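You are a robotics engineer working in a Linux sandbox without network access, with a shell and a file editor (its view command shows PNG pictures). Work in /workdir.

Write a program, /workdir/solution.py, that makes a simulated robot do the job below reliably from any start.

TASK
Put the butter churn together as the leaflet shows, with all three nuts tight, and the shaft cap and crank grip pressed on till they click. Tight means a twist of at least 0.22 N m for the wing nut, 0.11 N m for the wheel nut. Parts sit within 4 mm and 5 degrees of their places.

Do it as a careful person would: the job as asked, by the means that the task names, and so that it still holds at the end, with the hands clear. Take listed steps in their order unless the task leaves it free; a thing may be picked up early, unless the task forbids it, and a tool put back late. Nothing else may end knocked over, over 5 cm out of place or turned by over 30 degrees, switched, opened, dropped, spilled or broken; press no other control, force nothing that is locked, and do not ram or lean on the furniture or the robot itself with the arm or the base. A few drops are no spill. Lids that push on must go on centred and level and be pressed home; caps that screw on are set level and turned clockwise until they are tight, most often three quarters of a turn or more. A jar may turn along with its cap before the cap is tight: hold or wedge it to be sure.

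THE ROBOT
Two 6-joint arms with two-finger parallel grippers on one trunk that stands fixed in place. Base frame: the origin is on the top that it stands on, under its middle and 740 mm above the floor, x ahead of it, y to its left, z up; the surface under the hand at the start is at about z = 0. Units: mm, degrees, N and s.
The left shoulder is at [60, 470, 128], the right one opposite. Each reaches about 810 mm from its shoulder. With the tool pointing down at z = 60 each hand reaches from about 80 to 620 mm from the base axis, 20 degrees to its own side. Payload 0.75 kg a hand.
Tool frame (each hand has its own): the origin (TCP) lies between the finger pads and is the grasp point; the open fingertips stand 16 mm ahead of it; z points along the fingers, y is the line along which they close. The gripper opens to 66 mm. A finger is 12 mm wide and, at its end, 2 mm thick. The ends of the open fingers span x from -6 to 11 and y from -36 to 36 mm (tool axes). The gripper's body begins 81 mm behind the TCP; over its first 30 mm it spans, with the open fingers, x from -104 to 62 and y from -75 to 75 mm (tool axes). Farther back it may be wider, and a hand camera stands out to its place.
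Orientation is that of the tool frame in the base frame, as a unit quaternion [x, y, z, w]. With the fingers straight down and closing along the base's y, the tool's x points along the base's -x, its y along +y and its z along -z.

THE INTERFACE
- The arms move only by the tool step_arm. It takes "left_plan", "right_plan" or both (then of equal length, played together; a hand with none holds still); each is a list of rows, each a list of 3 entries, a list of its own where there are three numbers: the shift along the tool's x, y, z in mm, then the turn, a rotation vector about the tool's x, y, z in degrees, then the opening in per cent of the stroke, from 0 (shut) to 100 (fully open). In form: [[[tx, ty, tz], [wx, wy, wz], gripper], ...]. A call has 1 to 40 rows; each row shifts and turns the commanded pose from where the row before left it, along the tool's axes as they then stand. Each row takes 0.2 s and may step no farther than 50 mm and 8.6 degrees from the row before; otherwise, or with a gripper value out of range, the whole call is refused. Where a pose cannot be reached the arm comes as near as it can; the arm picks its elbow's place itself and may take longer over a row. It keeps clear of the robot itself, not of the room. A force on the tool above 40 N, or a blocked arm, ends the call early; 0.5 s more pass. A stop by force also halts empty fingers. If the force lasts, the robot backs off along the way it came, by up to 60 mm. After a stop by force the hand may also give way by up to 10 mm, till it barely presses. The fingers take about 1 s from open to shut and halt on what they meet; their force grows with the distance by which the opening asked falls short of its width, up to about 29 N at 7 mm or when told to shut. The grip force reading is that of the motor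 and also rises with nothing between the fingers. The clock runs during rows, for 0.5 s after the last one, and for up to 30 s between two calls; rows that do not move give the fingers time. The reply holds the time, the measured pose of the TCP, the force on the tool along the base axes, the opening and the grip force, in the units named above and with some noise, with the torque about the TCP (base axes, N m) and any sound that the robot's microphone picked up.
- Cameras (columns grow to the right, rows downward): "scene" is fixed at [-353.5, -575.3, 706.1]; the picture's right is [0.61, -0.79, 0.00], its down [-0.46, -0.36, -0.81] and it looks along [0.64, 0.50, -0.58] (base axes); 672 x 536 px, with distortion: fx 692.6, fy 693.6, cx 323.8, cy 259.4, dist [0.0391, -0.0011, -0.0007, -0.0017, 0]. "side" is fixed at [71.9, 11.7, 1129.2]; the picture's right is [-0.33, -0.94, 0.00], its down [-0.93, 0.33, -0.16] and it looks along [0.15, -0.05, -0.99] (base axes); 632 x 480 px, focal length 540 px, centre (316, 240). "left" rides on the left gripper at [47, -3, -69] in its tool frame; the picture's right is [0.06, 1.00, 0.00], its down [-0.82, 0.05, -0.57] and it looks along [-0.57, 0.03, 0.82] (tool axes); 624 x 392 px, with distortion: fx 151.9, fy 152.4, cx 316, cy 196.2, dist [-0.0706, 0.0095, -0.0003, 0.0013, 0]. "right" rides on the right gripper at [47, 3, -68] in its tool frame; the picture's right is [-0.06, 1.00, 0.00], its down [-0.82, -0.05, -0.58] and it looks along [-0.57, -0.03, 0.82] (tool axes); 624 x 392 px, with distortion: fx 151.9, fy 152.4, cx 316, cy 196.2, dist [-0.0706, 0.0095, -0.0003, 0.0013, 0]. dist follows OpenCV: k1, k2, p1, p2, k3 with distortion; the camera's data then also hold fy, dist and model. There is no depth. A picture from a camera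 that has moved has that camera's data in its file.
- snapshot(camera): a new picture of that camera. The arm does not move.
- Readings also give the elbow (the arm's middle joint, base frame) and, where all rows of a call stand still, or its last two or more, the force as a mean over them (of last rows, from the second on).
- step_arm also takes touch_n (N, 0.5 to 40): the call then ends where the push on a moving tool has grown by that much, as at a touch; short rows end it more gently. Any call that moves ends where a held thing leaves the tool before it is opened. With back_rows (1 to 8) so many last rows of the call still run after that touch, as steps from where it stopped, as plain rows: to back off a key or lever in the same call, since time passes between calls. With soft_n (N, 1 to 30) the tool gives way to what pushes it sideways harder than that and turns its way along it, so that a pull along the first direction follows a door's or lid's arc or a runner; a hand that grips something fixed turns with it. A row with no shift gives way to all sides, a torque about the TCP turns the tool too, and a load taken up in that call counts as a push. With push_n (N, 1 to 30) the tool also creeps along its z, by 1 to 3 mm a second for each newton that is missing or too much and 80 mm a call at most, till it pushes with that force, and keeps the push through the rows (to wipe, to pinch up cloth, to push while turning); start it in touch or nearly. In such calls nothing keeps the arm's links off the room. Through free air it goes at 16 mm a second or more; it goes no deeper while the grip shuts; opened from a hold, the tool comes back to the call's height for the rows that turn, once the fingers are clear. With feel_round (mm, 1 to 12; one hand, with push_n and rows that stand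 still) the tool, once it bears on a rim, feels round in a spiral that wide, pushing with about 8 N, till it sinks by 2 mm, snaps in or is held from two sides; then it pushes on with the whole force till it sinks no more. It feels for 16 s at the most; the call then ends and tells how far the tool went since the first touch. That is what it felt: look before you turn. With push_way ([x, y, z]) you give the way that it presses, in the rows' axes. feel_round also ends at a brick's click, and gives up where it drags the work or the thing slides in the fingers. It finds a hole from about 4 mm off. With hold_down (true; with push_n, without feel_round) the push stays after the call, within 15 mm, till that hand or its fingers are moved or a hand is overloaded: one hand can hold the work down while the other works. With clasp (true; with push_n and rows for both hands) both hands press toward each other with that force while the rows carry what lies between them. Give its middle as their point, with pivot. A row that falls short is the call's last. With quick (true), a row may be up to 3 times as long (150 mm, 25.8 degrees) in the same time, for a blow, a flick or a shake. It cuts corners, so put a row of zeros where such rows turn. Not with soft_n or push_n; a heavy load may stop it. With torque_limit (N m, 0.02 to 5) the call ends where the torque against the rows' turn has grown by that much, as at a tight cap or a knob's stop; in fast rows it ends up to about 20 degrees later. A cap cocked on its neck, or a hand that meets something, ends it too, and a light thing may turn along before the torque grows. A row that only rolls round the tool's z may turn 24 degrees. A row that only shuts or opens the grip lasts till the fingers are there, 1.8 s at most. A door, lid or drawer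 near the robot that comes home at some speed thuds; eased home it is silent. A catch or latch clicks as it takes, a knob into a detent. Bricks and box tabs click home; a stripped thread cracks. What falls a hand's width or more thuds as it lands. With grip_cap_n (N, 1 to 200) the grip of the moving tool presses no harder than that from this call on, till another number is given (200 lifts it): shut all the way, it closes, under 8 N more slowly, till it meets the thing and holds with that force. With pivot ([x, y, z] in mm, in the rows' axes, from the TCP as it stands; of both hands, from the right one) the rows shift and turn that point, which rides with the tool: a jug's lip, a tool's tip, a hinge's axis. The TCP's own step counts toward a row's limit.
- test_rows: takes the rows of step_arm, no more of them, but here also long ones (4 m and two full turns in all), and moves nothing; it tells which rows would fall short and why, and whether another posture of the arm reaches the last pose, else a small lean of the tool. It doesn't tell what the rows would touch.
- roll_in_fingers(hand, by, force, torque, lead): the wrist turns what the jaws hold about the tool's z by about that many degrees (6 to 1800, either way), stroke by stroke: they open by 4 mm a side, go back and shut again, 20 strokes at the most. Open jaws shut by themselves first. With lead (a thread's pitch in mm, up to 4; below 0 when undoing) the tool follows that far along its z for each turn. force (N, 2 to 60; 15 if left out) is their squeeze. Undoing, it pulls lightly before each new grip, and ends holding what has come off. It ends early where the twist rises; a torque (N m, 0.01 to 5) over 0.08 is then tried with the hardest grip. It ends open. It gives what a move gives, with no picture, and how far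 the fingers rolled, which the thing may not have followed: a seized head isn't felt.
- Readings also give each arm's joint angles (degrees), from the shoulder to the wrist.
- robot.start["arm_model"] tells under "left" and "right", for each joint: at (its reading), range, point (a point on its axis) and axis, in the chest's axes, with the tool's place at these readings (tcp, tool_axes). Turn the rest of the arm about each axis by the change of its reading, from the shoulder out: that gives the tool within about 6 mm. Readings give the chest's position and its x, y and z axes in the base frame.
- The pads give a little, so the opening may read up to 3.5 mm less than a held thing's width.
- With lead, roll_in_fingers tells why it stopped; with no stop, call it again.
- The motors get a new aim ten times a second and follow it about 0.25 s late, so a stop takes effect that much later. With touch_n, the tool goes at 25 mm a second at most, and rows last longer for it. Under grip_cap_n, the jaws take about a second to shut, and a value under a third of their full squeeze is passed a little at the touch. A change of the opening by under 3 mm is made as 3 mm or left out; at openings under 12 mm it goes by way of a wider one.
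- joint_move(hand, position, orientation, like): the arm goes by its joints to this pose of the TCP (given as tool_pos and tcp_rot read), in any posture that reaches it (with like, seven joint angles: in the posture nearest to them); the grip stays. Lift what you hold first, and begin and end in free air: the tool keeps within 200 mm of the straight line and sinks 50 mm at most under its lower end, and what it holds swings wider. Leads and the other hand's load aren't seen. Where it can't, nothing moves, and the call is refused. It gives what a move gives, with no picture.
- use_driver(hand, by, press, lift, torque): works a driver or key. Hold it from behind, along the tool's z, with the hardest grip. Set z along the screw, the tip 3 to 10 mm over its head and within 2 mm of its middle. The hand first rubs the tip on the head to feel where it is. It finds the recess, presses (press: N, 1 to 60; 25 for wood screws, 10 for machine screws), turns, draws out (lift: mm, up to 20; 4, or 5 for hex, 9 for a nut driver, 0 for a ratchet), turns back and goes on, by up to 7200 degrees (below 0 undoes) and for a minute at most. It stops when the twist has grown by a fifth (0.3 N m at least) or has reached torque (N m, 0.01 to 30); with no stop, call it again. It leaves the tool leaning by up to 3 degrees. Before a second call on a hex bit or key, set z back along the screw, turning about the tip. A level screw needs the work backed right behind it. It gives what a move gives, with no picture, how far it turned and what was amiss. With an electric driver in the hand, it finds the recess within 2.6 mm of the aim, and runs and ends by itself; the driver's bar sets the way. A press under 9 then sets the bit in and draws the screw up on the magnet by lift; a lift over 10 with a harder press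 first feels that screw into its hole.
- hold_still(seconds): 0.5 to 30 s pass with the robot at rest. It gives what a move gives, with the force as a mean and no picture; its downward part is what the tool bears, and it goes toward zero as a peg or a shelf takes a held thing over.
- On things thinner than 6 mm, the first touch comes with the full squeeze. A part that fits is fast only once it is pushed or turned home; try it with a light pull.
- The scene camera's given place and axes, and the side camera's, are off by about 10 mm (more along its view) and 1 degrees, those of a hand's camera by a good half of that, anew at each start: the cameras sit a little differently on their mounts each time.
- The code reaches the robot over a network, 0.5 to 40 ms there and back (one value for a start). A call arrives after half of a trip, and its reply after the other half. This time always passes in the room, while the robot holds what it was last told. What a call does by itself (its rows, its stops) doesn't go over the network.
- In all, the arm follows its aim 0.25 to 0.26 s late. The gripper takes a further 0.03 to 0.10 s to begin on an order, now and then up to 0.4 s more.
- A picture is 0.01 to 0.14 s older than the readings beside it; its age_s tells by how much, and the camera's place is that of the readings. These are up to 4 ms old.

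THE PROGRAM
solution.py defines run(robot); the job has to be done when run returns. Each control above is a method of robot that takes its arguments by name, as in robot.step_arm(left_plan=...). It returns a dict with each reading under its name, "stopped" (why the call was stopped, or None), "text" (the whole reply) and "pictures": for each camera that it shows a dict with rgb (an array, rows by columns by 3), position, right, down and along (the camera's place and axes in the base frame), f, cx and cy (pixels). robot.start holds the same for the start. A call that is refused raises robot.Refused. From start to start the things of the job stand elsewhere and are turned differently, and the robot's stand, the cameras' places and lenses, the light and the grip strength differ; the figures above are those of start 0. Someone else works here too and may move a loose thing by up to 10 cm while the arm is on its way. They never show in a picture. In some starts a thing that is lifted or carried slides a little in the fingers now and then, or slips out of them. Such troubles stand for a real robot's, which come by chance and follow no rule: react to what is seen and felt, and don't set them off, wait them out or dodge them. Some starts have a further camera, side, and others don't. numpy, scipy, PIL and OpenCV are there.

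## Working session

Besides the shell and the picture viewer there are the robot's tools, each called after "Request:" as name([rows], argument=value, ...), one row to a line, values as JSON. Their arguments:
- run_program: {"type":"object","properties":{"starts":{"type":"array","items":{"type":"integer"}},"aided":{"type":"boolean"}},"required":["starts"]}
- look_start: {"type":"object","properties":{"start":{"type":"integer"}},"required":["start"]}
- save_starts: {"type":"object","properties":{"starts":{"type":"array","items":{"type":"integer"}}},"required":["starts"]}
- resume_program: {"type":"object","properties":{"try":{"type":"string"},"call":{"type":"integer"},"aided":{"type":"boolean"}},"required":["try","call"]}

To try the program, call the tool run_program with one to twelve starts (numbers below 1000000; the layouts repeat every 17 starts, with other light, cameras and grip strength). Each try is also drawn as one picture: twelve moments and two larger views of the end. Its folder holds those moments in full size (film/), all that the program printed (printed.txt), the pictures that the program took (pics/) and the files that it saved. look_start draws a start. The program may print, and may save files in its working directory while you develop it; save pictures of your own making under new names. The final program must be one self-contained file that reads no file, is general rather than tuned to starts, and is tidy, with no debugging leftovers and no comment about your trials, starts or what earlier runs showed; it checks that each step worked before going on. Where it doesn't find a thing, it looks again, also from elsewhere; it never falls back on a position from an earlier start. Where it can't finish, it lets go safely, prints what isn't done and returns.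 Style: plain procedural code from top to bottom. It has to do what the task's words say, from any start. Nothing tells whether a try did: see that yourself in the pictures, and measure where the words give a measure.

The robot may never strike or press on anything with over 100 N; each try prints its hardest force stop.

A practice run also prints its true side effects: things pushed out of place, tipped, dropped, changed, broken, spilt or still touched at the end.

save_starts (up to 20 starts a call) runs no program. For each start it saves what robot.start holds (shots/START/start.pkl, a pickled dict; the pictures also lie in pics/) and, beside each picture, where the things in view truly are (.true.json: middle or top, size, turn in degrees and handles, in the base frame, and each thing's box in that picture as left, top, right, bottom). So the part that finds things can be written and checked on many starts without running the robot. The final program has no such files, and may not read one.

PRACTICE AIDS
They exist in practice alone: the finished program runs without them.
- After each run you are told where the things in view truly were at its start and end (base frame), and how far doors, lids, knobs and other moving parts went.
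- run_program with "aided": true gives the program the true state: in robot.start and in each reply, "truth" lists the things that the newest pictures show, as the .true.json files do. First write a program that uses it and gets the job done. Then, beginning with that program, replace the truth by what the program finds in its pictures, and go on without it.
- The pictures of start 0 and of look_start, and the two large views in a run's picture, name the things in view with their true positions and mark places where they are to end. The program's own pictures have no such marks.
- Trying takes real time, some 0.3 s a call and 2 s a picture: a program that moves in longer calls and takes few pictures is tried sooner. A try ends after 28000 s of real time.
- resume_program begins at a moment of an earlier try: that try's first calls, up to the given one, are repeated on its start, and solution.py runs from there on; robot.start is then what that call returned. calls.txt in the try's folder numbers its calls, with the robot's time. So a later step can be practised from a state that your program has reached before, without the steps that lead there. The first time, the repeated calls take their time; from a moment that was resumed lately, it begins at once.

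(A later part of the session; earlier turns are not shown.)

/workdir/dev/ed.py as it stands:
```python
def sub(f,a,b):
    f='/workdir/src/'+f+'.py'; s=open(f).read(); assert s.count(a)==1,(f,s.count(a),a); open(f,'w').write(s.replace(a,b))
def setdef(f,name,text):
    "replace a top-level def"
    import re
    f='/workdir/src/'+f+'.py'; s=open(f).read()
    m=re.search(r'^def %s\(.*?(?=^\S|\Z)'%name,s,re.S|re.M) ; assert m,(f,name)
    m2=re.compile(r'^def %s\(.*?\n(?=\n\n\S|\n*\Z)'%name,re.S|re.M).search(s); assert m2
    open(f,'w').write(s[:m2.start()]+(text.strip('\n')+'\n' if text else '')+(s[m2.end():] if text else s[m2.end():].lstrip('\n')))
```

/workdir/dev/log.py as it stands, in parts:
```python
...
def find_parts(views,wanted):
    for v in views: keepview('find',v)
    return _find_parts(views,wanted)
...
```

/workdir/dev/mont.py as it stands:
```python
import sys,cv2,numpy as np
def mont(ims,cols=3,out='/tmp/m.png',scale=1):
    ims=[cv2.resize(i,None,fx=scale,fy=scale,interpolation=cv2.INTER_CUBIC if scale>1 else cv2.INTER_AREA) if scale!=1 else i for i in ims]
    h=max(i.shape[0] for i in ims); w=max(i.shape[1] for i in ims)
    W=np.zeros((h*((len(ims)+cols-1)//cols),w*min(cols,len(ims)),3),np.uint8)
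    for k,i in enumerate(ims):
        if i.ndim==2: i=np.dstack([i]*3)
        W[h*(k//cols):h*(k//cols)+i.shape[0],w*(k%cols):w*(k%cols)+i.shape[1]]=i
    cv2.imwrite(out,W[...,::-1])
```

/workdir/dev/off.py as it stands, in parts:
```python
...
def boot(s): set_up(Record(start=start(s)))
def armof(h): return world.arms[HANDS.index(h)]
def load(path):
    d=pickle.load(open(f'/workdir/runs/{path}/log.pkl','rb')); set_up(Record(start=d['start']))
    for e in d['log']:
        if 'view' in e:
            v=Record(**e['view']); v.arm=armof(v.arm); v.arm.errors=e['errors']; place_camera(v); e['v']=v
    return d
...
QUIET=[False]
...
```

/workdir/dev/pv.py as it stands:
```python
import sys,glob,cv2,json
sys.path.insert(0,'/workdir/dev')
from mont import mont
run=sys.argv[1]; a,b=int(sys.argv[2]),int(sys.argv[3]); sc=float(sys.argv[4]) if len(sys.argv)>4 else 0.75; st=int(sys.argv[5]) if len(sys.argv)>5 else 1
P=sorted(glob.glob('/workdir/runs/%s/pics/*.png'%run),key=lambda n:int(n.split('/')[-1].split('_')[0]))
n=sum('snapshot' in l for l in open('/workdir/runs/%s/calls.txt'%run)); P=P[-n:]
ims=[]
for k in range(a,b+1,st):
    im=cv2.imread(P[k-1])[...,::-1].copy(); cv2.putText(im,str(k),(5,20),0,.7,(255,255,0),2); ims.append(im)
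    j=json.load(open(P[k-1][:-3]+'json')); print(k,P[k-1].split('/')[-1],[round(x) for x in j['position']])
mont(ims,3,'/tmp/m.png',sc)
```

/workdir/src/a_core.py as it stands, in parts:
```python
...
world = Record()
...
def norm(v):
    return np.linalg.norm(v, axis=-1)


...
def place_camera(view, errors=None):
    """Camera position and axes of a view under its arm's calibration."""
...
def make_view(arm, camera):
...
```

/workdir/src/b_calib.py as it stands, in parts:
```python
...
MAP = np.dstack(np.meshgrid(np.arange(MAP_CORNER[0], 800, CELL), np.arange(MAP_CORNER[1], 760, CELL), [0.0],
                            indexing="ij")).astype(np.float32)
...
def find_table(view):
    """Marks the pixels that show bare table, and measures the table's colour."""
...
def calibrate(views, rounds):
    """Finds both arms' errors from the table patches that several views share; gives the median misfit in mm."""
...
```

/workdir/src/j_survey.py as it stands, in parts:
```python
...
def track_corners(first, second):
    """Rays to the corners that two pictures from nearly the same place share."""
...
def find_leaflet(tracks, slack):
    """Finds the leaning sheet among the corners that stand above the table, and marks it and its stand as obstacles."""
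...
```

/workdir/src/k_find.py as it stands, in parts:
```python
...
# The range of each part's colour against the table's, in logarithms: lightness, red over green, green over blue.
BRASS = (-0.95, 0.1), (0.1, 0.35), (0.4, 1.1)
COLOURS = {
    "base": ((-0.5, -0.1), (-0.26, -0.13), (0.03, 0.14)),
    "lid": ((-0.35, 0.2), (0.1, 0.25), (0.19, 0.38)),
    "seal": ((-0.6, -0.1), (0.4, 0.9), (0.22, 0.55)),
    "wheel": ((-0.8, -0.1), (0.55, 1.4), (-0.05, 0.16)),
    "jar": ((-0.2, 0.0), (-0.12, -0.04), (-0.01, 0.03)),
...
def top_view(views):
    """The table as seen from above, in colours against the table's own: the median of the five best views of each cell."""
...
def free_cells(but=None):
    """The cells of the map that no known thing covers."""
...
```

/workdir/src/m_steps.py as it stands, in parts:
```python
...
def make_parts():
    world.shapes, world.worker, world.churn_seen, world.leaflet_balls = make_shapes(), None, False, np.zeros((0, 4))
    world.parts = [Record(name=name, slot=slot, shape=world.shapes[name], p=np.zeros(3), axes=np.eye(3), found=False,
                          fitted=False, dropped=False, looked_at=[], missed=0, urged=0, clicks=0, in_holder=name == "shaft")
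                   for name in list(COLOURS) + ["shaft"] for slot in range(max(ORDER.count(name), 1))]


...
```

View /tmp/m.png

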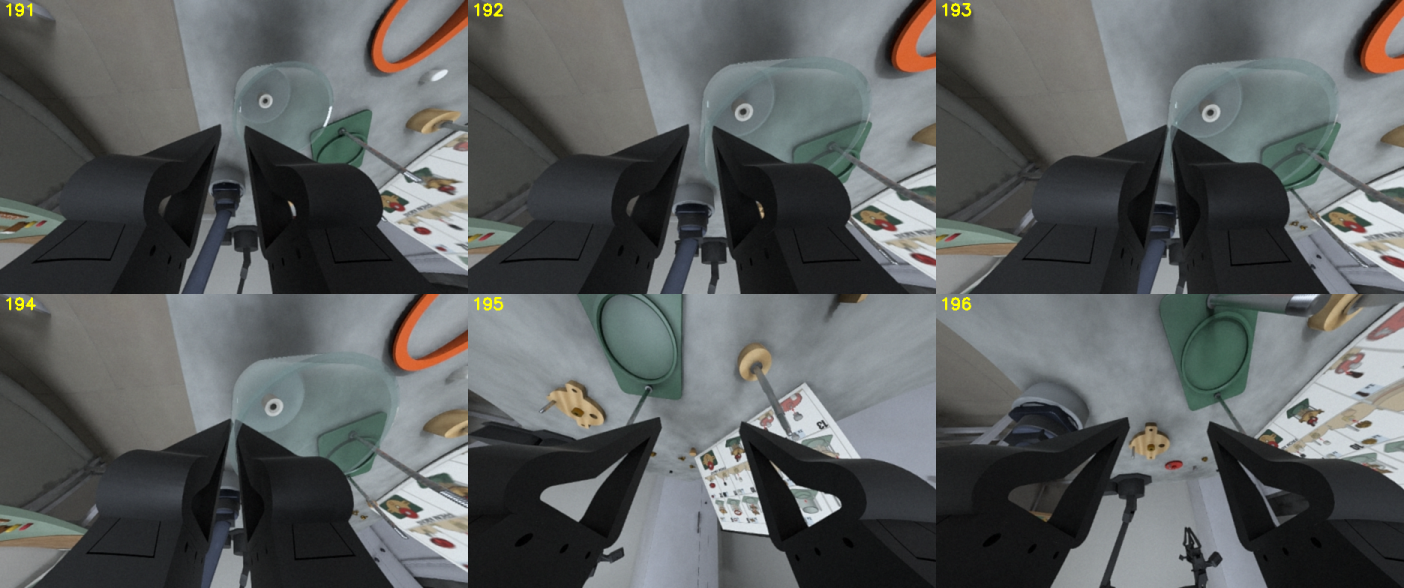

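View /workdir/runs/055_start145/film.png

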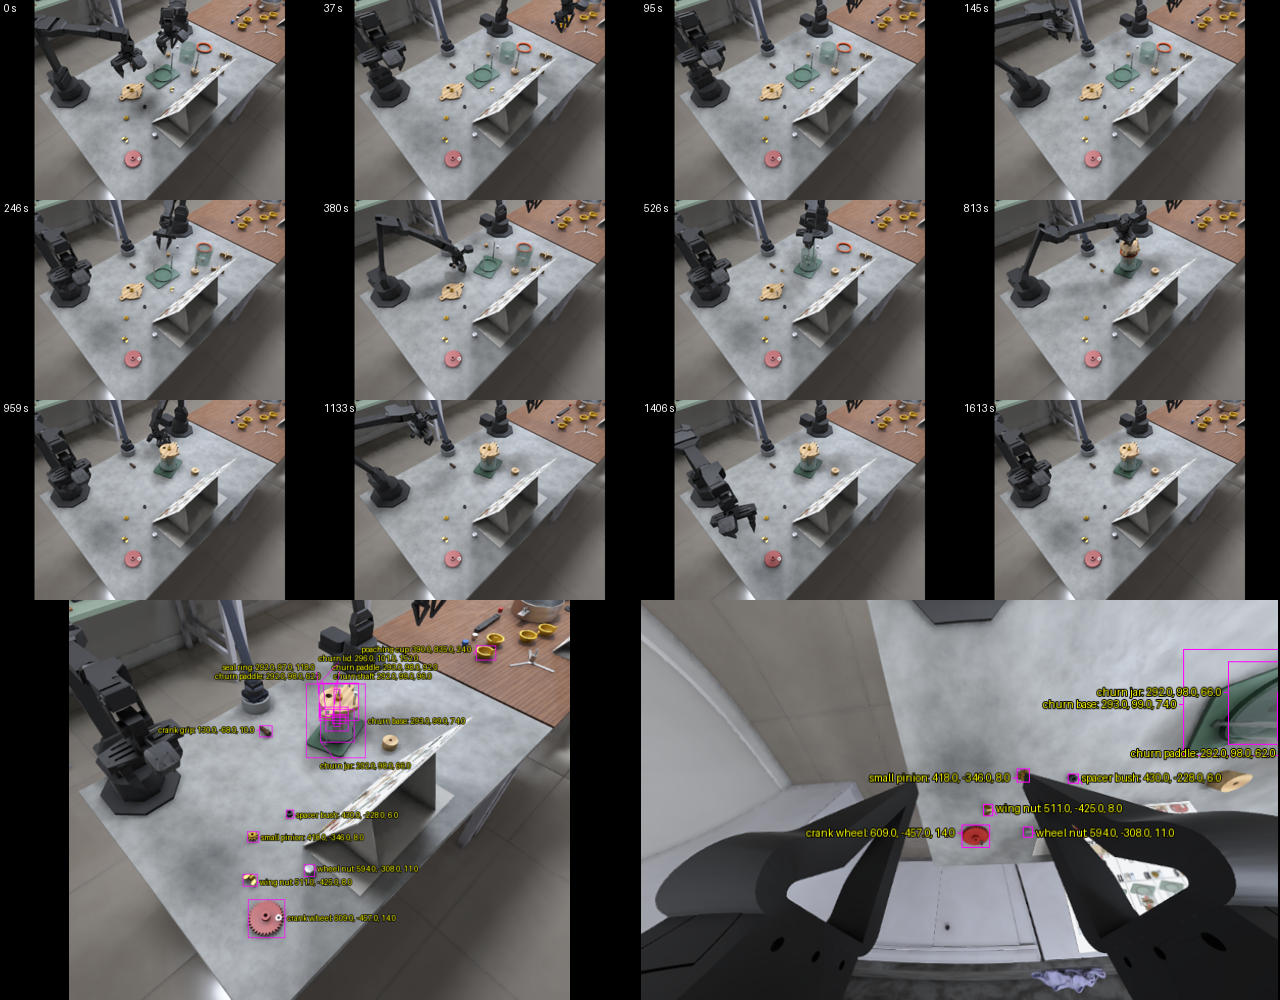

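```bash
cd /workdir; python3 - <<'E'
import glob,json
run='055_start145'
P=sorted(glob.glob('/workdir/runs/%s/pics/*.png'%run),key=lambda n:int(n.split('/')[-1].split('_')[0]))
L=[l.split() for l in open('/workdir/runs/%s/calls.txt'%run) if 'snapshot' in l]; P=P[-len(L):]
for k in range(118,145):
    j=json.load(open(P[k][:-3]+'json')); print(k+1,L[k][0],L[k][1],P[k].split('_')[-1],[round(x) for x in j['position']])
print(len(L))
E
```

```text
119 459 725.2 left.png [281, 386, 117]
120 462 736.0 left.png [228, 115, 218]
121 476 754.3 left.png [324, 206, 192]
122 478 757.4 left.png [238, 191, 194]
123 480 762.2 left.png [214, 91, 214]
124 483 769.8 right.png [185, -234, 196]
125 485 771.8 right.png [283, -324, 196]
126 488 775.6 right.png [259, -276, 134]
127 496 785.0 right.png [259, -279, 71]
128 498 786.5 right.png [259, -280, 71]
129 500 788.7 right.png [257, -281, 98]
130 504 801.0 right.png [286, 18, 255]
131 515 812.8 right.png [286, 19, 229]
132 543 845.4 left.png [336, 234, 212]
133 545 850.4 left.png [247, 194, 192]
134 547 854.2 left.png [186, 86, 239]
135 550 862.9 right.png [145, -97, 111]
136 552 864.3 right.png [223, -121, 110]
137 556 886.8 left.png [210, 7, 121]
138 567 897.6 left.png [210, 8, 86]
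139 569 899.0 left.png [208, 8, 85]
140 571 901.4 left.png [208, 8, 108]
141 575 912.8 left.png [137, 215, 121]
142 584 922.8 left.png [134, 218, 129]
143 586 928.4 left.png [180, 309, 119]
144 588 931.4 left.png [131, 284, 121]
145 591 945.1 left.png [176, 242, 130]
290
```

```bash
cd /workdir; python3 dev/pv.py 055_start145 141 164 0.55 | tr '\n' ';'; python3 - <<'E'
import cv2
a=cv2.imread('/tmp/m.png'); print(a.shape)
E
sed -n 586,640p runs/055_start145/calls.txt | tr '\n' ';'
```

```text
141 625_left.png [137, 215, 121];142 634_left.png [134, 218, 129];143 636_left.png [180, 309, 119];144 638_left.png [131, 284, 121];145 641_left.png [176, 242, 130];146 650_left.png [176, 239, 98];147 653_left.png [176, 238, 97];148 655_left.png [175, 237, 125];149 660_left.png [336, 144, 241];150 662_left.png [274, 142, 231];151 664_left.png [231, 69, 235];152 666_left.png [314, 430, 303];153 668_left.png [451, 399, 334];154 670_left.png [313, 360, 297];155 672_left.png [387, 166, 327];156 674_left.png [183, 226, 311];157 676_left.png [93, 248, 288];158 680_left.png [337, 449, 304];159 682_left.png [474, 491, 284];160 685_left.png [437, 431, 332];161 687_left.png [504, 311, 281];162 689_left.png [307, 370, 301];163 691_left.png [432, 187, 324];164 693_left.png [415, 157, 279];(1728, 1029, 3)
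586 928.4 s snapshot;587 931.4 s step_arm;588 931.4 s snapshot;589 938.0 s step_arm;590 945.1 s step_arm;591 945.1 s snapshot;592 947.3 s step_arm;593 949.8 s step_arm;594 952.1 s step_arm;595 953.5 s step_arm;596 954.8 s step_arm;597 955.7 s step_arm;598 956.4 s step_arm;599 957.1 s step_arm;600 957.1 s snapshot;601 958.8 s step_arm;602 958.8 s snapshot;603 961.0 s step_arm;604 961.0 s snapshot;605 968.0 s step_arm;606 969.9 s step_arm;607 976.5 s step_arm;608 977.2 s joint_move;609 977.3 s snapshot;610 979.0 s step_arm;611 979.0 s snapshot;612 980.7 s step_arm;613 980.8 s snapshot;614 987.9 s step_arm;615 987.9 s snapshot;616 993.7 s step_arm;617 993.7 s snapshot;618 996.0 s step_arm;619 996.0 s snapshot;620 1001.0 s step_arm;621 1001.0 s snapshot;622 1005.4 s step_arm;623 1005.4 s snapshot;624 1008.9 s step_arm;625 1008.9 s snapshot;626 1019.4 s step_arm;627 1020.9 s step_arm;628 1020.9 s snapshot;629 1023.9 s step_arm;630 1023.9 s snapshot;631 1028.2 s step_arm;632 1028.9 s joint_move;633 1028.9 s snapshot;634 1033.9 s step_arm;635 1033.9 s snapshot;636 1037.7 s step_arm;637 1037.7 s snapshot;638 1042.6 s step_arm;639 1042.6 s snapshot;640 1046.8 s step_arm;
```

View /tmp/m.png

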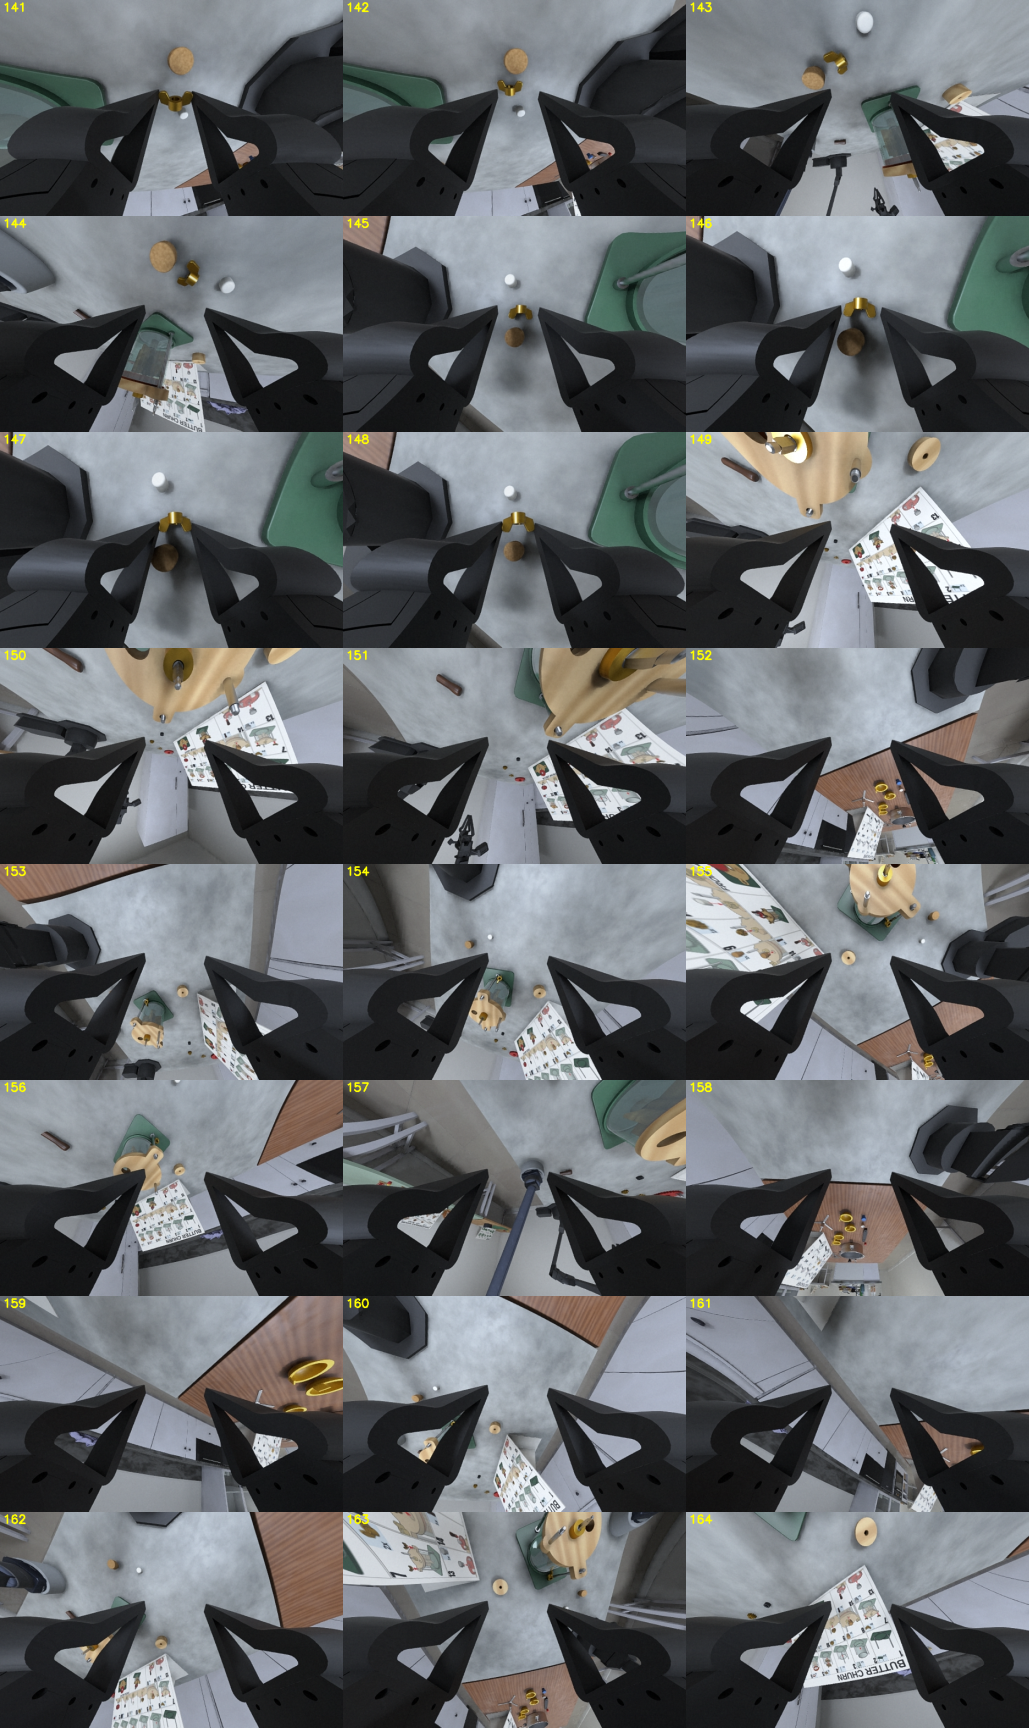

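```bash
cd /workdir; cat src/i_screw.py | sed -n 1,200p; for d in runs/05[2-6]*; do [ -f $d/notes.txt ] && awk '/===== 17 /{f=1} f' $d/notes.txt | awk -v n=$(basename $d) '/ press /{k++; last=$0} /HEARD.*(snap|click)/{c=1} /TROUBLE/{t++} END{if(k) printf "%s:%d%s%s ", substr(n,10), k, (c?"":"NOCLICK"), (t?"(T"t")":"")}'; done; echo
```

```text
# ---------------------------------------------------------------- screwing and pressing

# For each nut: the thread's pitch, and the twist in N m, beyond the wrist's own friction, at which it is left.
THREADS = {"wing nut": (1.25, 0.45), "wheel nut": (1.0, 0.2)}


def wind(arm, nut, angle, pitch, pace, **options):
    """Takes the hand clockwise round the nut's axis, pace degrees a row, sinking by pitch a turn; gives the angle made."""
    count, roll = int(abs(angle) / pace) + 1, arm.q[5]
    joints = np.array([joints_for(arm, *holding_pose(nut.grasp, sunk(nut, pitch * a / 360), rot_z(-a) @ nut.axes))
                       for a in np.linspace(0, angle, count + 1)])
    joints[:, 5] = np.unwrap(joints[:, 5], period=360)
    stopped = drive(arm, arm.aim + joints[1:] - joints[0], still=1, **options)
    return arm.q[5] - roll, stopped


def sunk(nut, by):
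    return at_height(nut.p, max(nut.p[2] - by, nut.floor))


def turn_nut(arm, nut, angle, pace, **options):
    pitch = THREADS[nut.name][0]
    made, stopped = wind(arm, nut, angle, pitch, pace, **options)
    nut.p, nut.axes = sunk(nut, pitch * made / 360), rot_z(-made) @ nut.axes
    return made, stopped


def holds_nut(arm, nut):
    return nut.grasp.width - 6 < arm.opening < nut.grasp.width + 3


def close_on_nut(arm, nut):
    """Lines the open fingers up with a nut on its thread, by sight, and shuts them on it."""
    for _ in range(3):
        view = look(arm)
        for spread in (2, 7):
            p, axes, support = fit([view], nut.shape, nut.p, nut.axes, [spread, spread, 0.2, 0, 0, nut.shape.period / 2])
            if is_seen(nut, support - 0.08):
                break
        note('  off', (nut.p - arm.p) @ arm.axes - nut.grasp.in_hand, p - nut.p, rot_vector(axes @ nut.axes.T)[2])
        if is_seen(nut, support):
            past_stop = arm.q[5] - rot_vector(axes @ nut.axes.T)[2] < -160
            nut.p, nut.axes = at_height(p, max(p[2], nut.floor)), rot_z(-nut.shape.period * past_stop) @ axes
        edge_up(arm, *holding_pose(nut.grasp, nut.p, nut.axes))
        set_fingers(arm, 0)
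        note('afresh', arm.opening, '%.1f' % arm.q[5], (nut.p - arm.p) @ arm.axes, '%.2f' % support, nut.p, seen(nut.name))
        if holds_nut(arm, nut):
            return
        set_fingers(arm, 2 * nut.shape.radius + 7)
    leave_nut(arm, nut)
    nut.found = nut.fitted
    raise Trouble("the %s is not on its thread" % nut.name)


def grip_afresh(arm, nut):
    relax(arm)
    set_fingers(arm, 2 * nut.shape.radius + 7)
    arm.rows = np.inf
    reset_aim(arm)
    back = (arm.q[5] + 150) // nut.shape.period * nut.shape.period
    wind(arm, nut, -back, 0, 7)
    nut.axes = rot_z(back) @ nut.axes
    close_on_nut(arm, nut)


def twist(arm):
    return world.reply[arm.name + "_moment"][2]


def screw(arm, nut, most):
    """Turns a nut on by so many degrees at most, in small steps once it drags; tells whether it has become tight."""
    tight = THREADS[nut.name][1]
    total, idle, dragging = 0, [0.14], 0
    while total < most - 10:
        if arm.q[5] > (160 if dragging else 110) or not holds_nut(arm, nut):
            grip_afresh(arm, nut)
        if dragging:
            total += max(turn_nut(arm, nut, 4, 4)[0], 1)
            dragging = 15 if twist(arm) > np.median(idle) + 0.1 else dragging - 1
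            note('  ', twist(arm), arm.opening)
            if twist(arm) > np.median(idle) + tight and holds_nut(arm, nut):
                return True
            continue
        pace = 7 if nut.p[2] > nut.floor + 2 else 4.8
        made, stopped = turn_nut(arm, nut, min(150 - arm.q[5], most - total), pace, torque_limit=0.5 * tight)
        total += max(made, 10)
        note('stroke %.0f' % total, bool(stopped), twist(arm))
        if stopped or twist(arm) > np.median(idle) + 0.1:
            dragging = 15
        else:
            idle.append(twist(arm))
    return False


def catch_thread(arm, nut, seat):
    """Sets the held nut on its thread and gives it a first turn, till a light pull shows that it has caught."""
    for tried in range(len(NUDGES)):
        put_on(arm, nut, seat, tried)
        nut.p, nut.axes, nut.floor = at_height(nut.p, seat.p[2] + 7), rot_z(bearing(nut.axes[:, 0])), seat.p[2]
        turn_nut(arm, nut, 150 - arm.q[5], 7, torque_limit=0.5 * THREADS[nut.name][1])
        relax(arm)
        z = arm.p[2]
        shift(arm, 9 * UP, still=1)
        note('pull test', arm.p[2] - z, arm.force)
        if arm.p[2] < z + 4:
            return shift(arm, -9 * UP, still=1)
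        move_to(arm, arm.p + 15 * UP)
    raise Trouble("the %s does not catch its thread" % nut.name)


def reach_for_nut(nut):
    """Shuts the fingers of a hand on a nut that is on its thread; gives the arm."""
    choices = [(arm is not world.worker, joints_for(arm, grasp.p, grasp.axes)[5], arm, grasp)
               for arm in world.arms for grasp in ranked_grasps(arm, nut, [0])]
    if not choices:
        raise Trouble("the %s cannot be reached" % nut.name)
    _, _, arm, nut.grasp = min(choices, key=lambda choice: choice[:2])
    make_way(arm)
    set_fingers(arm, 2 * nut.shape.radius + 7)
    travel(arm, nut.grasp.p + 30 * UP, nut.grasp.axes)
    move_to(arm, nut.grasp.p, nut.grasp.axes, 8)
    close_on_nut(arm, nut)
    return arm


def leave_nut(arm, nut):
    relax(arm)
    set_fingers(arm, 2 * nut.shape.radius + 7)
    move_to(arm, arm.p + 40 * UP)


def poise(at, opening, yaws):
    """The handiest arm and pose with the fingertips at a point of the churn; where the hand leans, with their lower edge."""
    balls = things()
    poses = [(arm, at - axes @ [PAD + 4.7 * (pitch > 0), 0, 16], axes, pitch)
             for arm in world.arms for pitch in (0, 10, 20) for yaw in yaws for axes in [facing(yaw, pitch)]]
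    costs = [strain_of_pose(arm, p + 14 * UP, axes, 14, opening, balls, -5) for arm, p, axes, _ in poses]
    costs = [(cost + 2 * pitch + 20 * (arm is not world.worker) + 0.1 * norm(rot_vector(axes @ arm.axes.T)), n)
             for n, (cost, (arm, _, axes, pitch)) in enumerate(zip(costs, poses)) if cost is not None]
    if not costs:
        raise Trouble("the top of the churn cannot be reached")
    arm, p, axes, _ = poses[min(costs)[1]]
    make_way(arm)
    set_fingers(arm, opening)
    travel(arm, p + 22 * UP, axes)
    return arm, p, axes


def press(part, force):
    """Presses down on a part's top with the shut fingertips."""
    top = part.p + part.axes[:, 2] * (part.shape.height - 10) + polar(1.5 * (part.urged > 1), 137 * world.setbacks)
    arm, p, axes = poise(top, 0, range(0, 360, 15))
    settle(arm, p + 7 * UP, axes, 0.8, back=10, tries=4)
    shift(arm, -8 * UP)
    bear_down(arm, top, force)
    relax(arm)
    move_to(arm, p + 25 * UP, axes, 8)


def rock_wheel(wheel):
    """Nudges the crank pin to and fro, so that the wheel's teeth drop in between the pinion's."""
    pin = wheel.p + wheel.axes @ [CRANK, 0, 19]
    out = bearing(pin - wheel.p)
    arm, p, axes = poise(pin, 14, (out, out + 180))
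    settle(arm, p + 14 * UP, axes, 1.0, back=10, tries=3)
    shift(arm, p - arm.p)
    for side in (1, -1, 0):
        move_to(arm, p + polar(13 * side, out + 90), axes, 1.5)
    move_to(arm, p + 25 * UP, axes, 8)
100:6 102:5 103:12 104:6 105:12 107:6 95:5 96:6 97:12 98:9 99:11 108:13 109:6 110:6 111:6 112:6 113:5 114:12 115:12 116:11 117:5 118:12 119:6 125:11(T1) 127:5 129:5(T1) 142:6 143:11(T1) 145:5 151:5(T1) 
```

```bash
cd /workdir; cat src/j_survey.py; sed -n 1,40p src/b_calib.py | head -60; cat runs/055_start150/pics/010_left.json | head -c 900; grep -h "leaflet\|calibrated" runs/056_start150/notes.txt | cut -c1-200
```

```text
# ---------------------------------------------------------------- the first look round

HIGH = 350
# Poses of the hand: bearing and distance from the shoulder, height, yaw, pitch and roll.
MAIN_POSES = ((0, 280, 230, 60, 0, 0), (0, 480, 230, 0, 20, 0), (-15, 400, 260, -90, 0, 15),
              (-20, 520, 225, 40, 25, 0), (-30, 300, 225, -40, -12, 0), (-40, 450, 240, 90, 0, -15),
              (-45, 540, 225, -20, 15, 10), (-55, 330, 260, 20, 10, 18), (-62, 500, 225, -80, 5, 0),
              (-70, 540, 230, 60, 12, -12), (-80, 380, 225, 110, 0, 0), (-90, 280, 240, -30, 15, -15))
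BACK_POSES = ((-105, 360, 230, 20, 15, 0), (-120, 420, 230, -40, 20, 0), (-130, 300, 240, 30, 10, 0),
              (-150, 300, 230, 70, 15, 0))
LEAFLET_POSES = ((-62, 400, HIGH, 50, 10), (-33, 390, HIGH, -3, 32))
LEAFLET_LEAN, LEAFLET_WIDTH, LEAFLET_HEIGHT = 0.5, 430, 280


def survey_pose(arm, out, radius, z, yaw=0, pitch=0, roll=0):
    """A pose given for the left arm, by its bearing and distance from the shoulder; mirrored for the right one."""
    side = np.sign(arm.shoulder[1])
    axes = rot_z(side * out) @ rot_y(-pitch) @ rot_x(side * roll) @ facing(side * yaw)
    return at_height(arm.shoulder + polar(radius, side * out), z), axes


def rise(arm):
    """Lifts the hand straight up over everything, leaning it outward where the reach ends."""
    path, out = [], bearing(arm.p - arm.shoulder)
    for z in np.linspace(arm.p[2], max(HIGH, arm.p[2]), 8)[1:]:
        for pitch in range(0, 60, 2):
            axes = rot_z(out) @ rot_y(-pitch) @ rot_z(-out) @ arm.axes
            if within_reach(arm, at_height(arm.p, z), axes, 590):
                path.append(joints_for(arm, at_height(arm.p, z), axes))
                break
    follow(arm, path)


def go_high(arm, p, axes):
    goal = joints_for(arm, p, axes)
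    path = np.linspace(arm.q, goal, int(abs(goal - arm.q).max() / 10) + 2)[1:]
    if follow(arm, [(raised(arm, q, HIGH) or [q])[-1] for q in path], 45):
        raise Trouble(world.reply["stopped"])


def track_corners(first, second):
    """Rays to the corners that two pictures from nearly the same place share."""
    one, two = (cv2.cvtColor(view.rgb, cv2.COLOR_RGB2GRAY) for view in (first, second))
    corners = cv2.goodFeaturesToTrack(one, 900, 0.01, 4)
    there, found, _ = cv2.calcOpticalFlowPyrLK(one, two, corners, None, winSize=(13, 13), maxLevel=3)
    back = cv2.calcOpticalFlowPyrLK(two, one, there, None, winSize=(13, 13), maxLevel=3)[0]
    good = (found[:, 0] > 0) & (norm(back - corners)[:, 0] < 0.7)
    return (first, camera_rays(first, corners[good])), (second, camera_rays(second, there[good]))


def leaflet_tracks(arm):
    """Corners seen in pairs of pictures from high up."""
    tracks = []
    for out, *rest in LEAFLET_POSES:
        pair = []
        for step in (0, 4.5):
            go_high(arm, *survey_pose(arm, out + step, *rest))
            pair.append(look(arm))
        tracks.append(track_corners(*pair))
    go_high(arm, *survey_pose(arm, 0, 250, HIGH))
    return tracks


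def triangulate(one, two):
    (first, a), (second, b) = one, two
    a, b = a @ first.frame.T, b @ second.frame.T
    across = np.cross(a, b)
    size = np.maximum(norm(across), 1e-6)
    depth = (np.cross(second.eye - first.eye, b) * across).sum(1) / size ** 2
    good = (depth > 60) & (abs(across @ (second.eye - first.eye)) / size < 0.01 * depth)
    return (first.eye + a * depth[:, None])[good]


def find_leaflet(tracks, slack):
    """Finds the leaning sheet among the corners that stand above the table, and marks it and its stand as obstacles."""
    points = np.vstack([triangulate(*track) for track in tracks])
    points = points[(points[:, 2] > 40) & (points[:, 2] < LEAFLET_HEIGHT + slack) & (norm(points[:, :2] - [300, 0]) < 600)]
    best = np.zeros(0, int), 0, 0
    for yaw in range(-100, 101):
        offsets = points @ polar(1, yaw, -LEAFLET_LEAN)
        counts = (abs(offsets - offsets[:, None]) < slack).sum(1)
        if len(points) and counts.max() > len(best[0]):
            near = np.flatnonzero(abs(offsets - offsets[counts.argmax()]) < slack)
            best = near, yaw, np.median(offsets[near])
    near, yaw, offset = best
    if len(near) < 40:
        raise Trouble("the leaflet's stand is not found")
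    along = points[near] @ polar(1, yaw + 90)
    middle = np.percentile(along[abs(along - np.median(along)) < LEAFLET_WIDTH * 0.8], [1.5, 98.5]).mean()
    side = LEAFLET_WIDTH / 2 - 10
    balls = [rod((22 + LEAFLET_LEAN * z, -side, z), (22 + LEAFLET_LEAN * z, side, z), 20, 28)
             for z in range(0, LEAFLET_HEIGHT, 25)]
    balls += [rod((150, y, 0), (150, y, 250), 20, 40) for y in (-150, 150)]
    balls += [rod((x, -side, -10), (x, side, -10), 20, 50) for x in (70, 120, 170)]
    world.leaflet_balls = moved(np.vstack(balls), rot_z(yaw) @ [offset, middle, 0], rot_z(yaw)) + [0, 0, 0, 2 * slack - 12]
    note('leaflet', len(points), len(near), yaw, offset, middle)


def survey_views(arm, poses, margin):
    """Pictures from these poses, or from as much above them as the obstacles ask for."""
    views = []
    for pose in poses:
        low = joints_for(arm, *survey_pose(arm, *pose))
        for q in [low] + raised(arm, low, HIGH):
            path = (within_reach(arm, *true_pose(arm, q), 599) and clearance(arm, q, obstacles(arm)) > margin
                    and route(arm, arm.q, q, margin))
            if path:
                go(arm, path)
                views.append(look(arm))
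                find_table(views[-1])
                break
    return views
# ---------------------------------------------------------------- calibration on the grain of the table

CELL = 2.5
MAP_CORNER = np.array([-420.0, -760.0])
MAP = np.dstack(np.meshgrid(np.arange(MAP_CORNER[0], 800, CELL), np.arange(MAP_CORNER[1], 760, CELL), [0.0],
                            indexing="ij")).astype(np.float32)
ERROR_SPREAD = np.r_[3, 1, 2, 3, 3, 3, 2, 2, 2, 0.3, 0.3, 0.35, 0.35, 0.35, 6, 6, 6]


def map_pixels(points):
    return (points[..., 1::-1] - MAP_CORNER[::-1]) / CELL


def find_table(view):
    """Marks the pixels that show bare table, and measures the table's colour."""
    logs = np.log(blur(view.rgb.astype(np.float32), 1.0) + 4)
    light = logs.mean(2)
    hue = logs - light[..., None]
    slope = np.hypot(cv2.Sobel(light, cv2.CV_32F, 1, 0), cv2.Sobel(light, cv2.CV_32F, 0, 1)) / 8
    spots = MAP[::4, ::4].reshape(-1, 3)
    spots = spots[(norm(spots - view.eye) < 1.5 * view.eye[2] + 60) & (norm(spots - [300, 0, 0]) < 560)]
    pixels = project(view, spots)
    pixels = pixels[sample(slope, pixels, 1) < 0.02]
    if len(pixels) < 20:
        pixels = np.argwhere(slope < 0.02)[::7, ::-1]
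    lights, hues = sample(light, pixels), sample(hue, pixels)
    plain = (lights > np.percentile(lights, 85) - 0.7) & (norm(hues) < np.percentile(norm(hues), 25) + 0.15)
    if not plain.any():
        plain[:] = True
    view.table_light, view.table_hue = np.median(lights[plain]), np.median(hues[plain], 0)
    bare = (abs(light - view.table_light) < 0.6) & (norm(hue - view.table_hue) < 0.06) & (slope < 0.024)
    view.bare = cv2.morphologyEx(bare.astype(np.uint8), cv2.MORPH_OPEN, np.ones((5, 5), np.uint8))


def table_grain(view):
    """The fine pattern of the table as the view shows it, laid out on the map, and where it is known."""
    pixels = project(view, MAP)
    pixels[norm(MAP - view.eye) > 2.2 * view.eye[2]] = -9
    known = cv2.erode(view.bare, np.ones((5, 5), np.uint8)).astype(np.float32)
    known = (sample(known, pixels) > 0.99).astype(np.float32)
{"position": [195.6, 134.2, 413.0], "right": [0.1525, 0.9784, -0.1397], "down": [0.7589, -0.0254, 0.6507], "along": [0.6331, -0.2052, -0.7463], "f": 151.9, "cx": 316.0, "cy": 196.2, "fy": 152.4, "dist": [-0.0706, 0.0095, -0.0003, 0.0013, 0], "model": "radial", "age_s": 0.118}24|8 leaflet 393 242 -8 546.63 94.81
88|38 calibrated 30 1.01
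88|38 leaflet 384 145 -2 560.23 25.93
```

```bash
cd /workdir; cat > dev/t90.py <<'E'
exec(open('/workdir/dev/off.py').read())
run=sys.argv[1]
import os
boot(0)
P=sorted(glob.glob('/workdir/runs/%s/pics/*.png'%run),key=lambda n:int(n.split('/')[-1].split('_')[0]))
def cam(f):
    j=json.load(open(f[:-3]+'json')); j['rgb']=cv2.imread(f)[...,::-1].copy(); return j
d=pickle.load(open(glob.glob('/workdir/runs/056_start150/log.pkl')[0],'rb')); world.arms=[Record(**a) for a in d['arms']]
for a in world.arms: a.errors=np.zeros(17); a.opening=66; a.held=None
n=sum('snapshot' in l for l in open('/workdir/runs/%s/calls.txt'%run)); P=P[-n:]
make_parts()
V=[make_view(armof(f.split('_')[-1][:-4]),cam(f)) for f in P[:106]]
tracks=[track_corners(V[k],V[k+1]) for k in (0,2,4,6)]
find_leaflet(tracks,25)
views=V[8:38]
for v in V[8:]: find_table(v)
print(calibrate(views,((16,1),(10,2),(4,4))))
for v in V: place_camera(v)
find_leaflet(tracks,7)
find_parts(views,[p for p in world.parts if p.name in COLOURS]) if 0 else None
QUIET[0]=True
_n=note
def note(*a):
    if a[0]=='guess' and a[1]=='wing nut': print(*a)
find_parts(views,[p for p in world.parts if p.name in COLOURS])
for p in world.parts: print(p.name,p.p,p.found)
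top=top_view(views); im=np.clip(128+np.dstack([top[...,0]*100+top[...,1]*150,top[...,0]*100,top[...,0]*100-top[...,2]*150]),0,255)*(0.6+0.4*free_cells()[...,None])
mont([im.astype('u1')[200:,100:450]],1,'/tmp/m.png',3)
E
python3 dev/t90.py 055_start150
```

```text
   leaflet 377 287 -4 570.091854915037 57.50885338507751
1.0061954768354697
   leaflet 353 106 6 567.9042673611041 -66.87338182963083
guess wing nut [ 599.8 -306.9    7.8] 0.57 0.43 5
guess wing nut [ 611.96 -297.42    0.  ] 0.47 0.17 6
guess wing nut [ 589.31 -289.65    0.  ] 0.17 0.16 6
guess wing nut [ 521.61 -216.65    0.  ] 0.13 0.01 5
guess wing nut [ 627.39 -286.69    7.8 ] 0.12 0.09 5
guess wing nut [ 586.2 -295.4    7.8] 0.10 0.19 6
guess wing nut [ 524.68 -226.15    7.79] 0.06 0.17 6
guess wing nut [ 521.61 -216.65    0.  ] 0.13 0.01 5
guess wing nut [ 524.68 -226.15    7.79] 0.06 0.17 6
base [ 387.01 -125.93    0.  ] True
lid [ 172.91 -143.17    0.  ] True
seal [289.34 321.21   0.  ] True
wheel [ 266.1  -317.64    0.  ] True
jar [183.98  28.47   0.  ] True
paddle [407.7  473.86   0.  ] True
paddle [451.42 311.     0.  ] True
cork [ 522.58 -146.37    0.  ] True
holder [449.11 175.97   0.  ] True
grip [251.36 162.93   7.5 ] True
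pinion [ 516.73 -246.65    0.  ] True
wing nut [ 599.8 -306.9    7.8] True
wing nut [0. 0. 0.] False
spacer [ 549.32 -461.05    0.  ] True
cap [376.14 157.17   0.  ] True
wheel nut [ 377.68 -366.29    0.  ] True
shaft [449.11 175.97   4.  ] True
```

View /tmp/m.png

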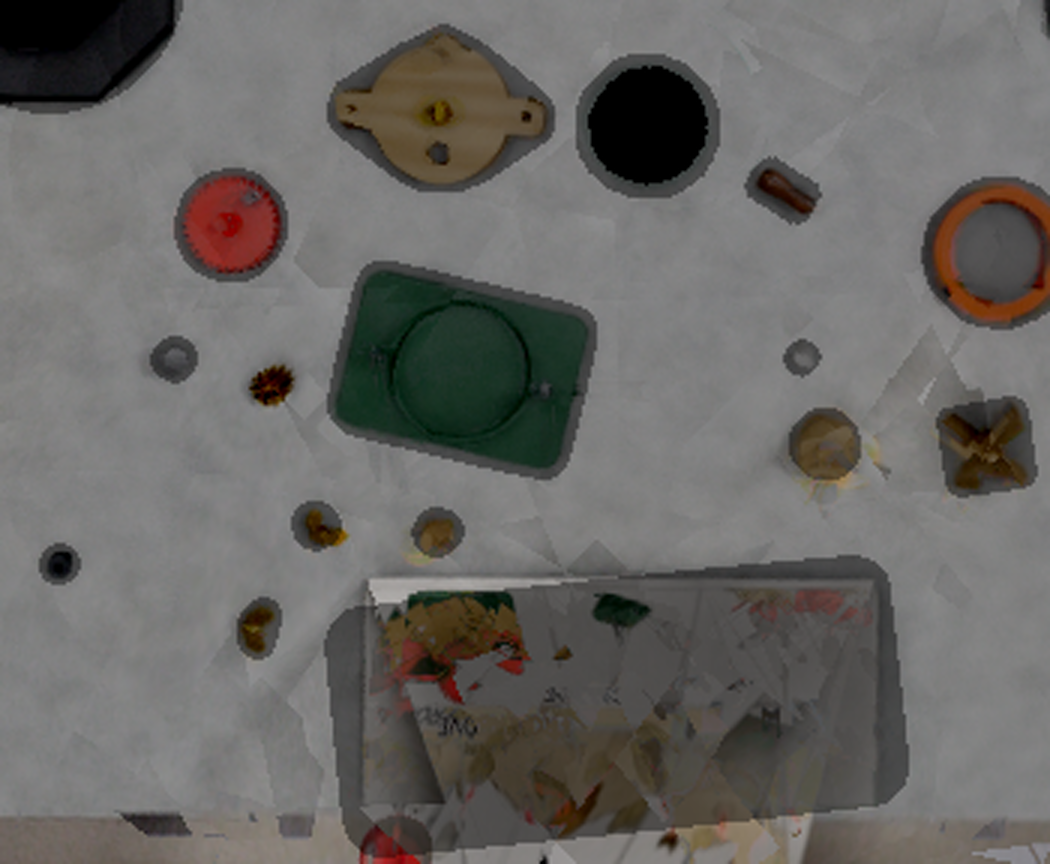

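```bash
cd /workdir; sed -i "s/a\[1\]=='wing nut'/a[1] in ('wing nut','pinion')/" dev/t90.py; cat >> dev/t90.py <<'E'
for c in [(404,-286),(519,-241),(601,-298)]:
    m=norm(MAP-[*c,0])<10; print(c,np.percentile(top[m],[10,30,50,70,90],axis=0).T)
E
python3 dev/t90.py 055_start150 | grep -v "True$"; cat dev/t80.py
```

```text
   leaflet 377 287 -4 570.091854915037 57.50885338507751
1.0061954768354697
   leaflet 353 106 6 567.9042673611041 -66.87338182963083
guess pinion [ 608.28 -301.61    0.  ] 0.37 0.29 6
guess pinion [ 516.73 -246.65    0.  ] 0.34 0.32 5
guess pinion [ 520.4 -235.5    0. ] 0.22 0.22 5
guess pinion [ 590.66 -297.65    0.  ] 0.14 0.24 5
guess wing nut [ 599.8 -306.9    7.8] 0.57 0.43 5
guess wing nut [ 611.96 -297.42    0.  ] 0.47 0.17 6
guess wing nut [ 589.31 -289.65    0.  ] 0.17 0.16 6
guess wing nut [ 521.61 -216.65    0.  ] 0.13 0.01 5
guess wing nut [ 627.39 -286.69    7.8 ] 0.12 0.09 5
guess wing nut [ 586.2 -295.4    7.8] 0.10 0.19 6
guess wing nut [ 524.68 -226.15    7.79] 0.06 0.17 6
guess wing nut [ 521.61 -216.65    0.  ] 0.13 0.01 5
guess wing nut [ 524.68 -226.15    7.79] 0.06 0.17 6
wing nut [0. 0. 0.] False
(404, -286) [[-2.1  -1.52 -1.31 -1.13 -0.93]
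 [ 0.24  0.28  0.32  0.35  0.45]
 [ 0.8   1.06  1.27  1.41  1.68]]
(519, -241) [[-1.02 -0.8  -0.68 -0.47 -0.17]
 [ 0.    0.13  0.26  0.28  0.29]
 [-0.01  0.23  0.95  1.11  1.31]]
(601, -298) [[-0.99 -0.89 -0.67 -0.42 -0.16]
 [ 0.12  0.18  0.23  0.27  0.3 ]
 [ 0.27  0.63  0.81  0.99  1.26]]
exec(open('/workdir/dev/off.py').read())
import re,os
QUIET[0]=True
KINDS=sys.argv[1].split(',')
for run in sys.argv[2:]:
    run=os.path.basename(run)
    try:
        d=loadrun(run); F=[e for e in d['log'] if e['tag']=='find']; V=[]
        for e in F:
            if e['call']==F[0]['call']:
                v=unpack(d,e['view']); find_table(v); V.append(v)
        cp(run,'s1')
    except Exception as ex: print(run,'skip',repr(ex)[:50]); continue
    for v in V: v.arm=armof(v.arm.name)
    N=open('/workdir/runs/%s/notes.txt'%run).read(); out=run
    W=[p for p in world.parts if p.name in KINDS]; old=[p.p for p in W]
    for p in W: p.p=np.zeros(3); p.looked_at=[]; p.dropped=False
    G=[]; note=lambda *a:G.append(a)
    find_parts(V,W)
    for p,o in zip(W,old):
        m=re.search(r'examine %s .*<at\((-?\d+),(-?\d+)\)'%p.name,N); t=np.array([float(m[1]),float(m[2])]) if m else o[:2]
        g=[a for a in G if a[0]=='guess' and a[1]==p.name]; rank=[n for n,a in enumerate(g) if norm(a[2][:2]-t)<22]
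        out+=' | %s %s old %3.0f new %3.0f rank %s %s'%(p.name[:5],p.found,norm(o[:2]-t),norm(p.p[:2]-t),rank[:1],g[rank[0]][3] if rank else '')
    print(out,flush=True)
```

```bash
cd /workdir; python3 - <<'E'
exec(open('dev/ed.py').read())
sub('k_find',"BRASS = (-0.95, 0.1), (0.1, 0.35), (0.4, 1.1)","BRASS = (-1.5, 0.1), (0.1, 0.38), (0.4, 1.5)")
E
python3 dev/t90.py 055_start150 | grep -v "True$" | head -12; (timeout 900 python3 dev/t80.py "pinion,wing nut" runs/052* runs/053* runs/056* > /tmp/t80.out 2>&1 &) ; sleep 1
```

```text
   leaflet 377 287 -4 570.091854915037 57.50885338507751
1.0061954768354697
   leaflet 353 106 6 567.9042673611041 -66.87338182963083
guess pinion [ 596.85 -298.23    0.  ] 0.49 0.29 5
guess pinion [ 516.73 -246.65    0.  ] 0.45 0.32 5
guess pinion [ 401.82 -285.58    0.  ] 0.39 0.57 2
guess pinion [ 520.34 -235.44    0.  ] 0.23 0.22 5
guess pinion [ 608.88 -301.53    0.  ] 0.15 0.28 5
guess wing nut [ 528.29 -247.27    7.81] 0.80 0.51 6
guess wing nut [ 599.8 -306.9    7.8] 0.73 0.43 5
guess wing nut [ 597.03 -298.51    0.  ] 0.57 0.18 5
guess wing nut [ 586.2 -295.4    7.8] 0.14 0.19 6
```

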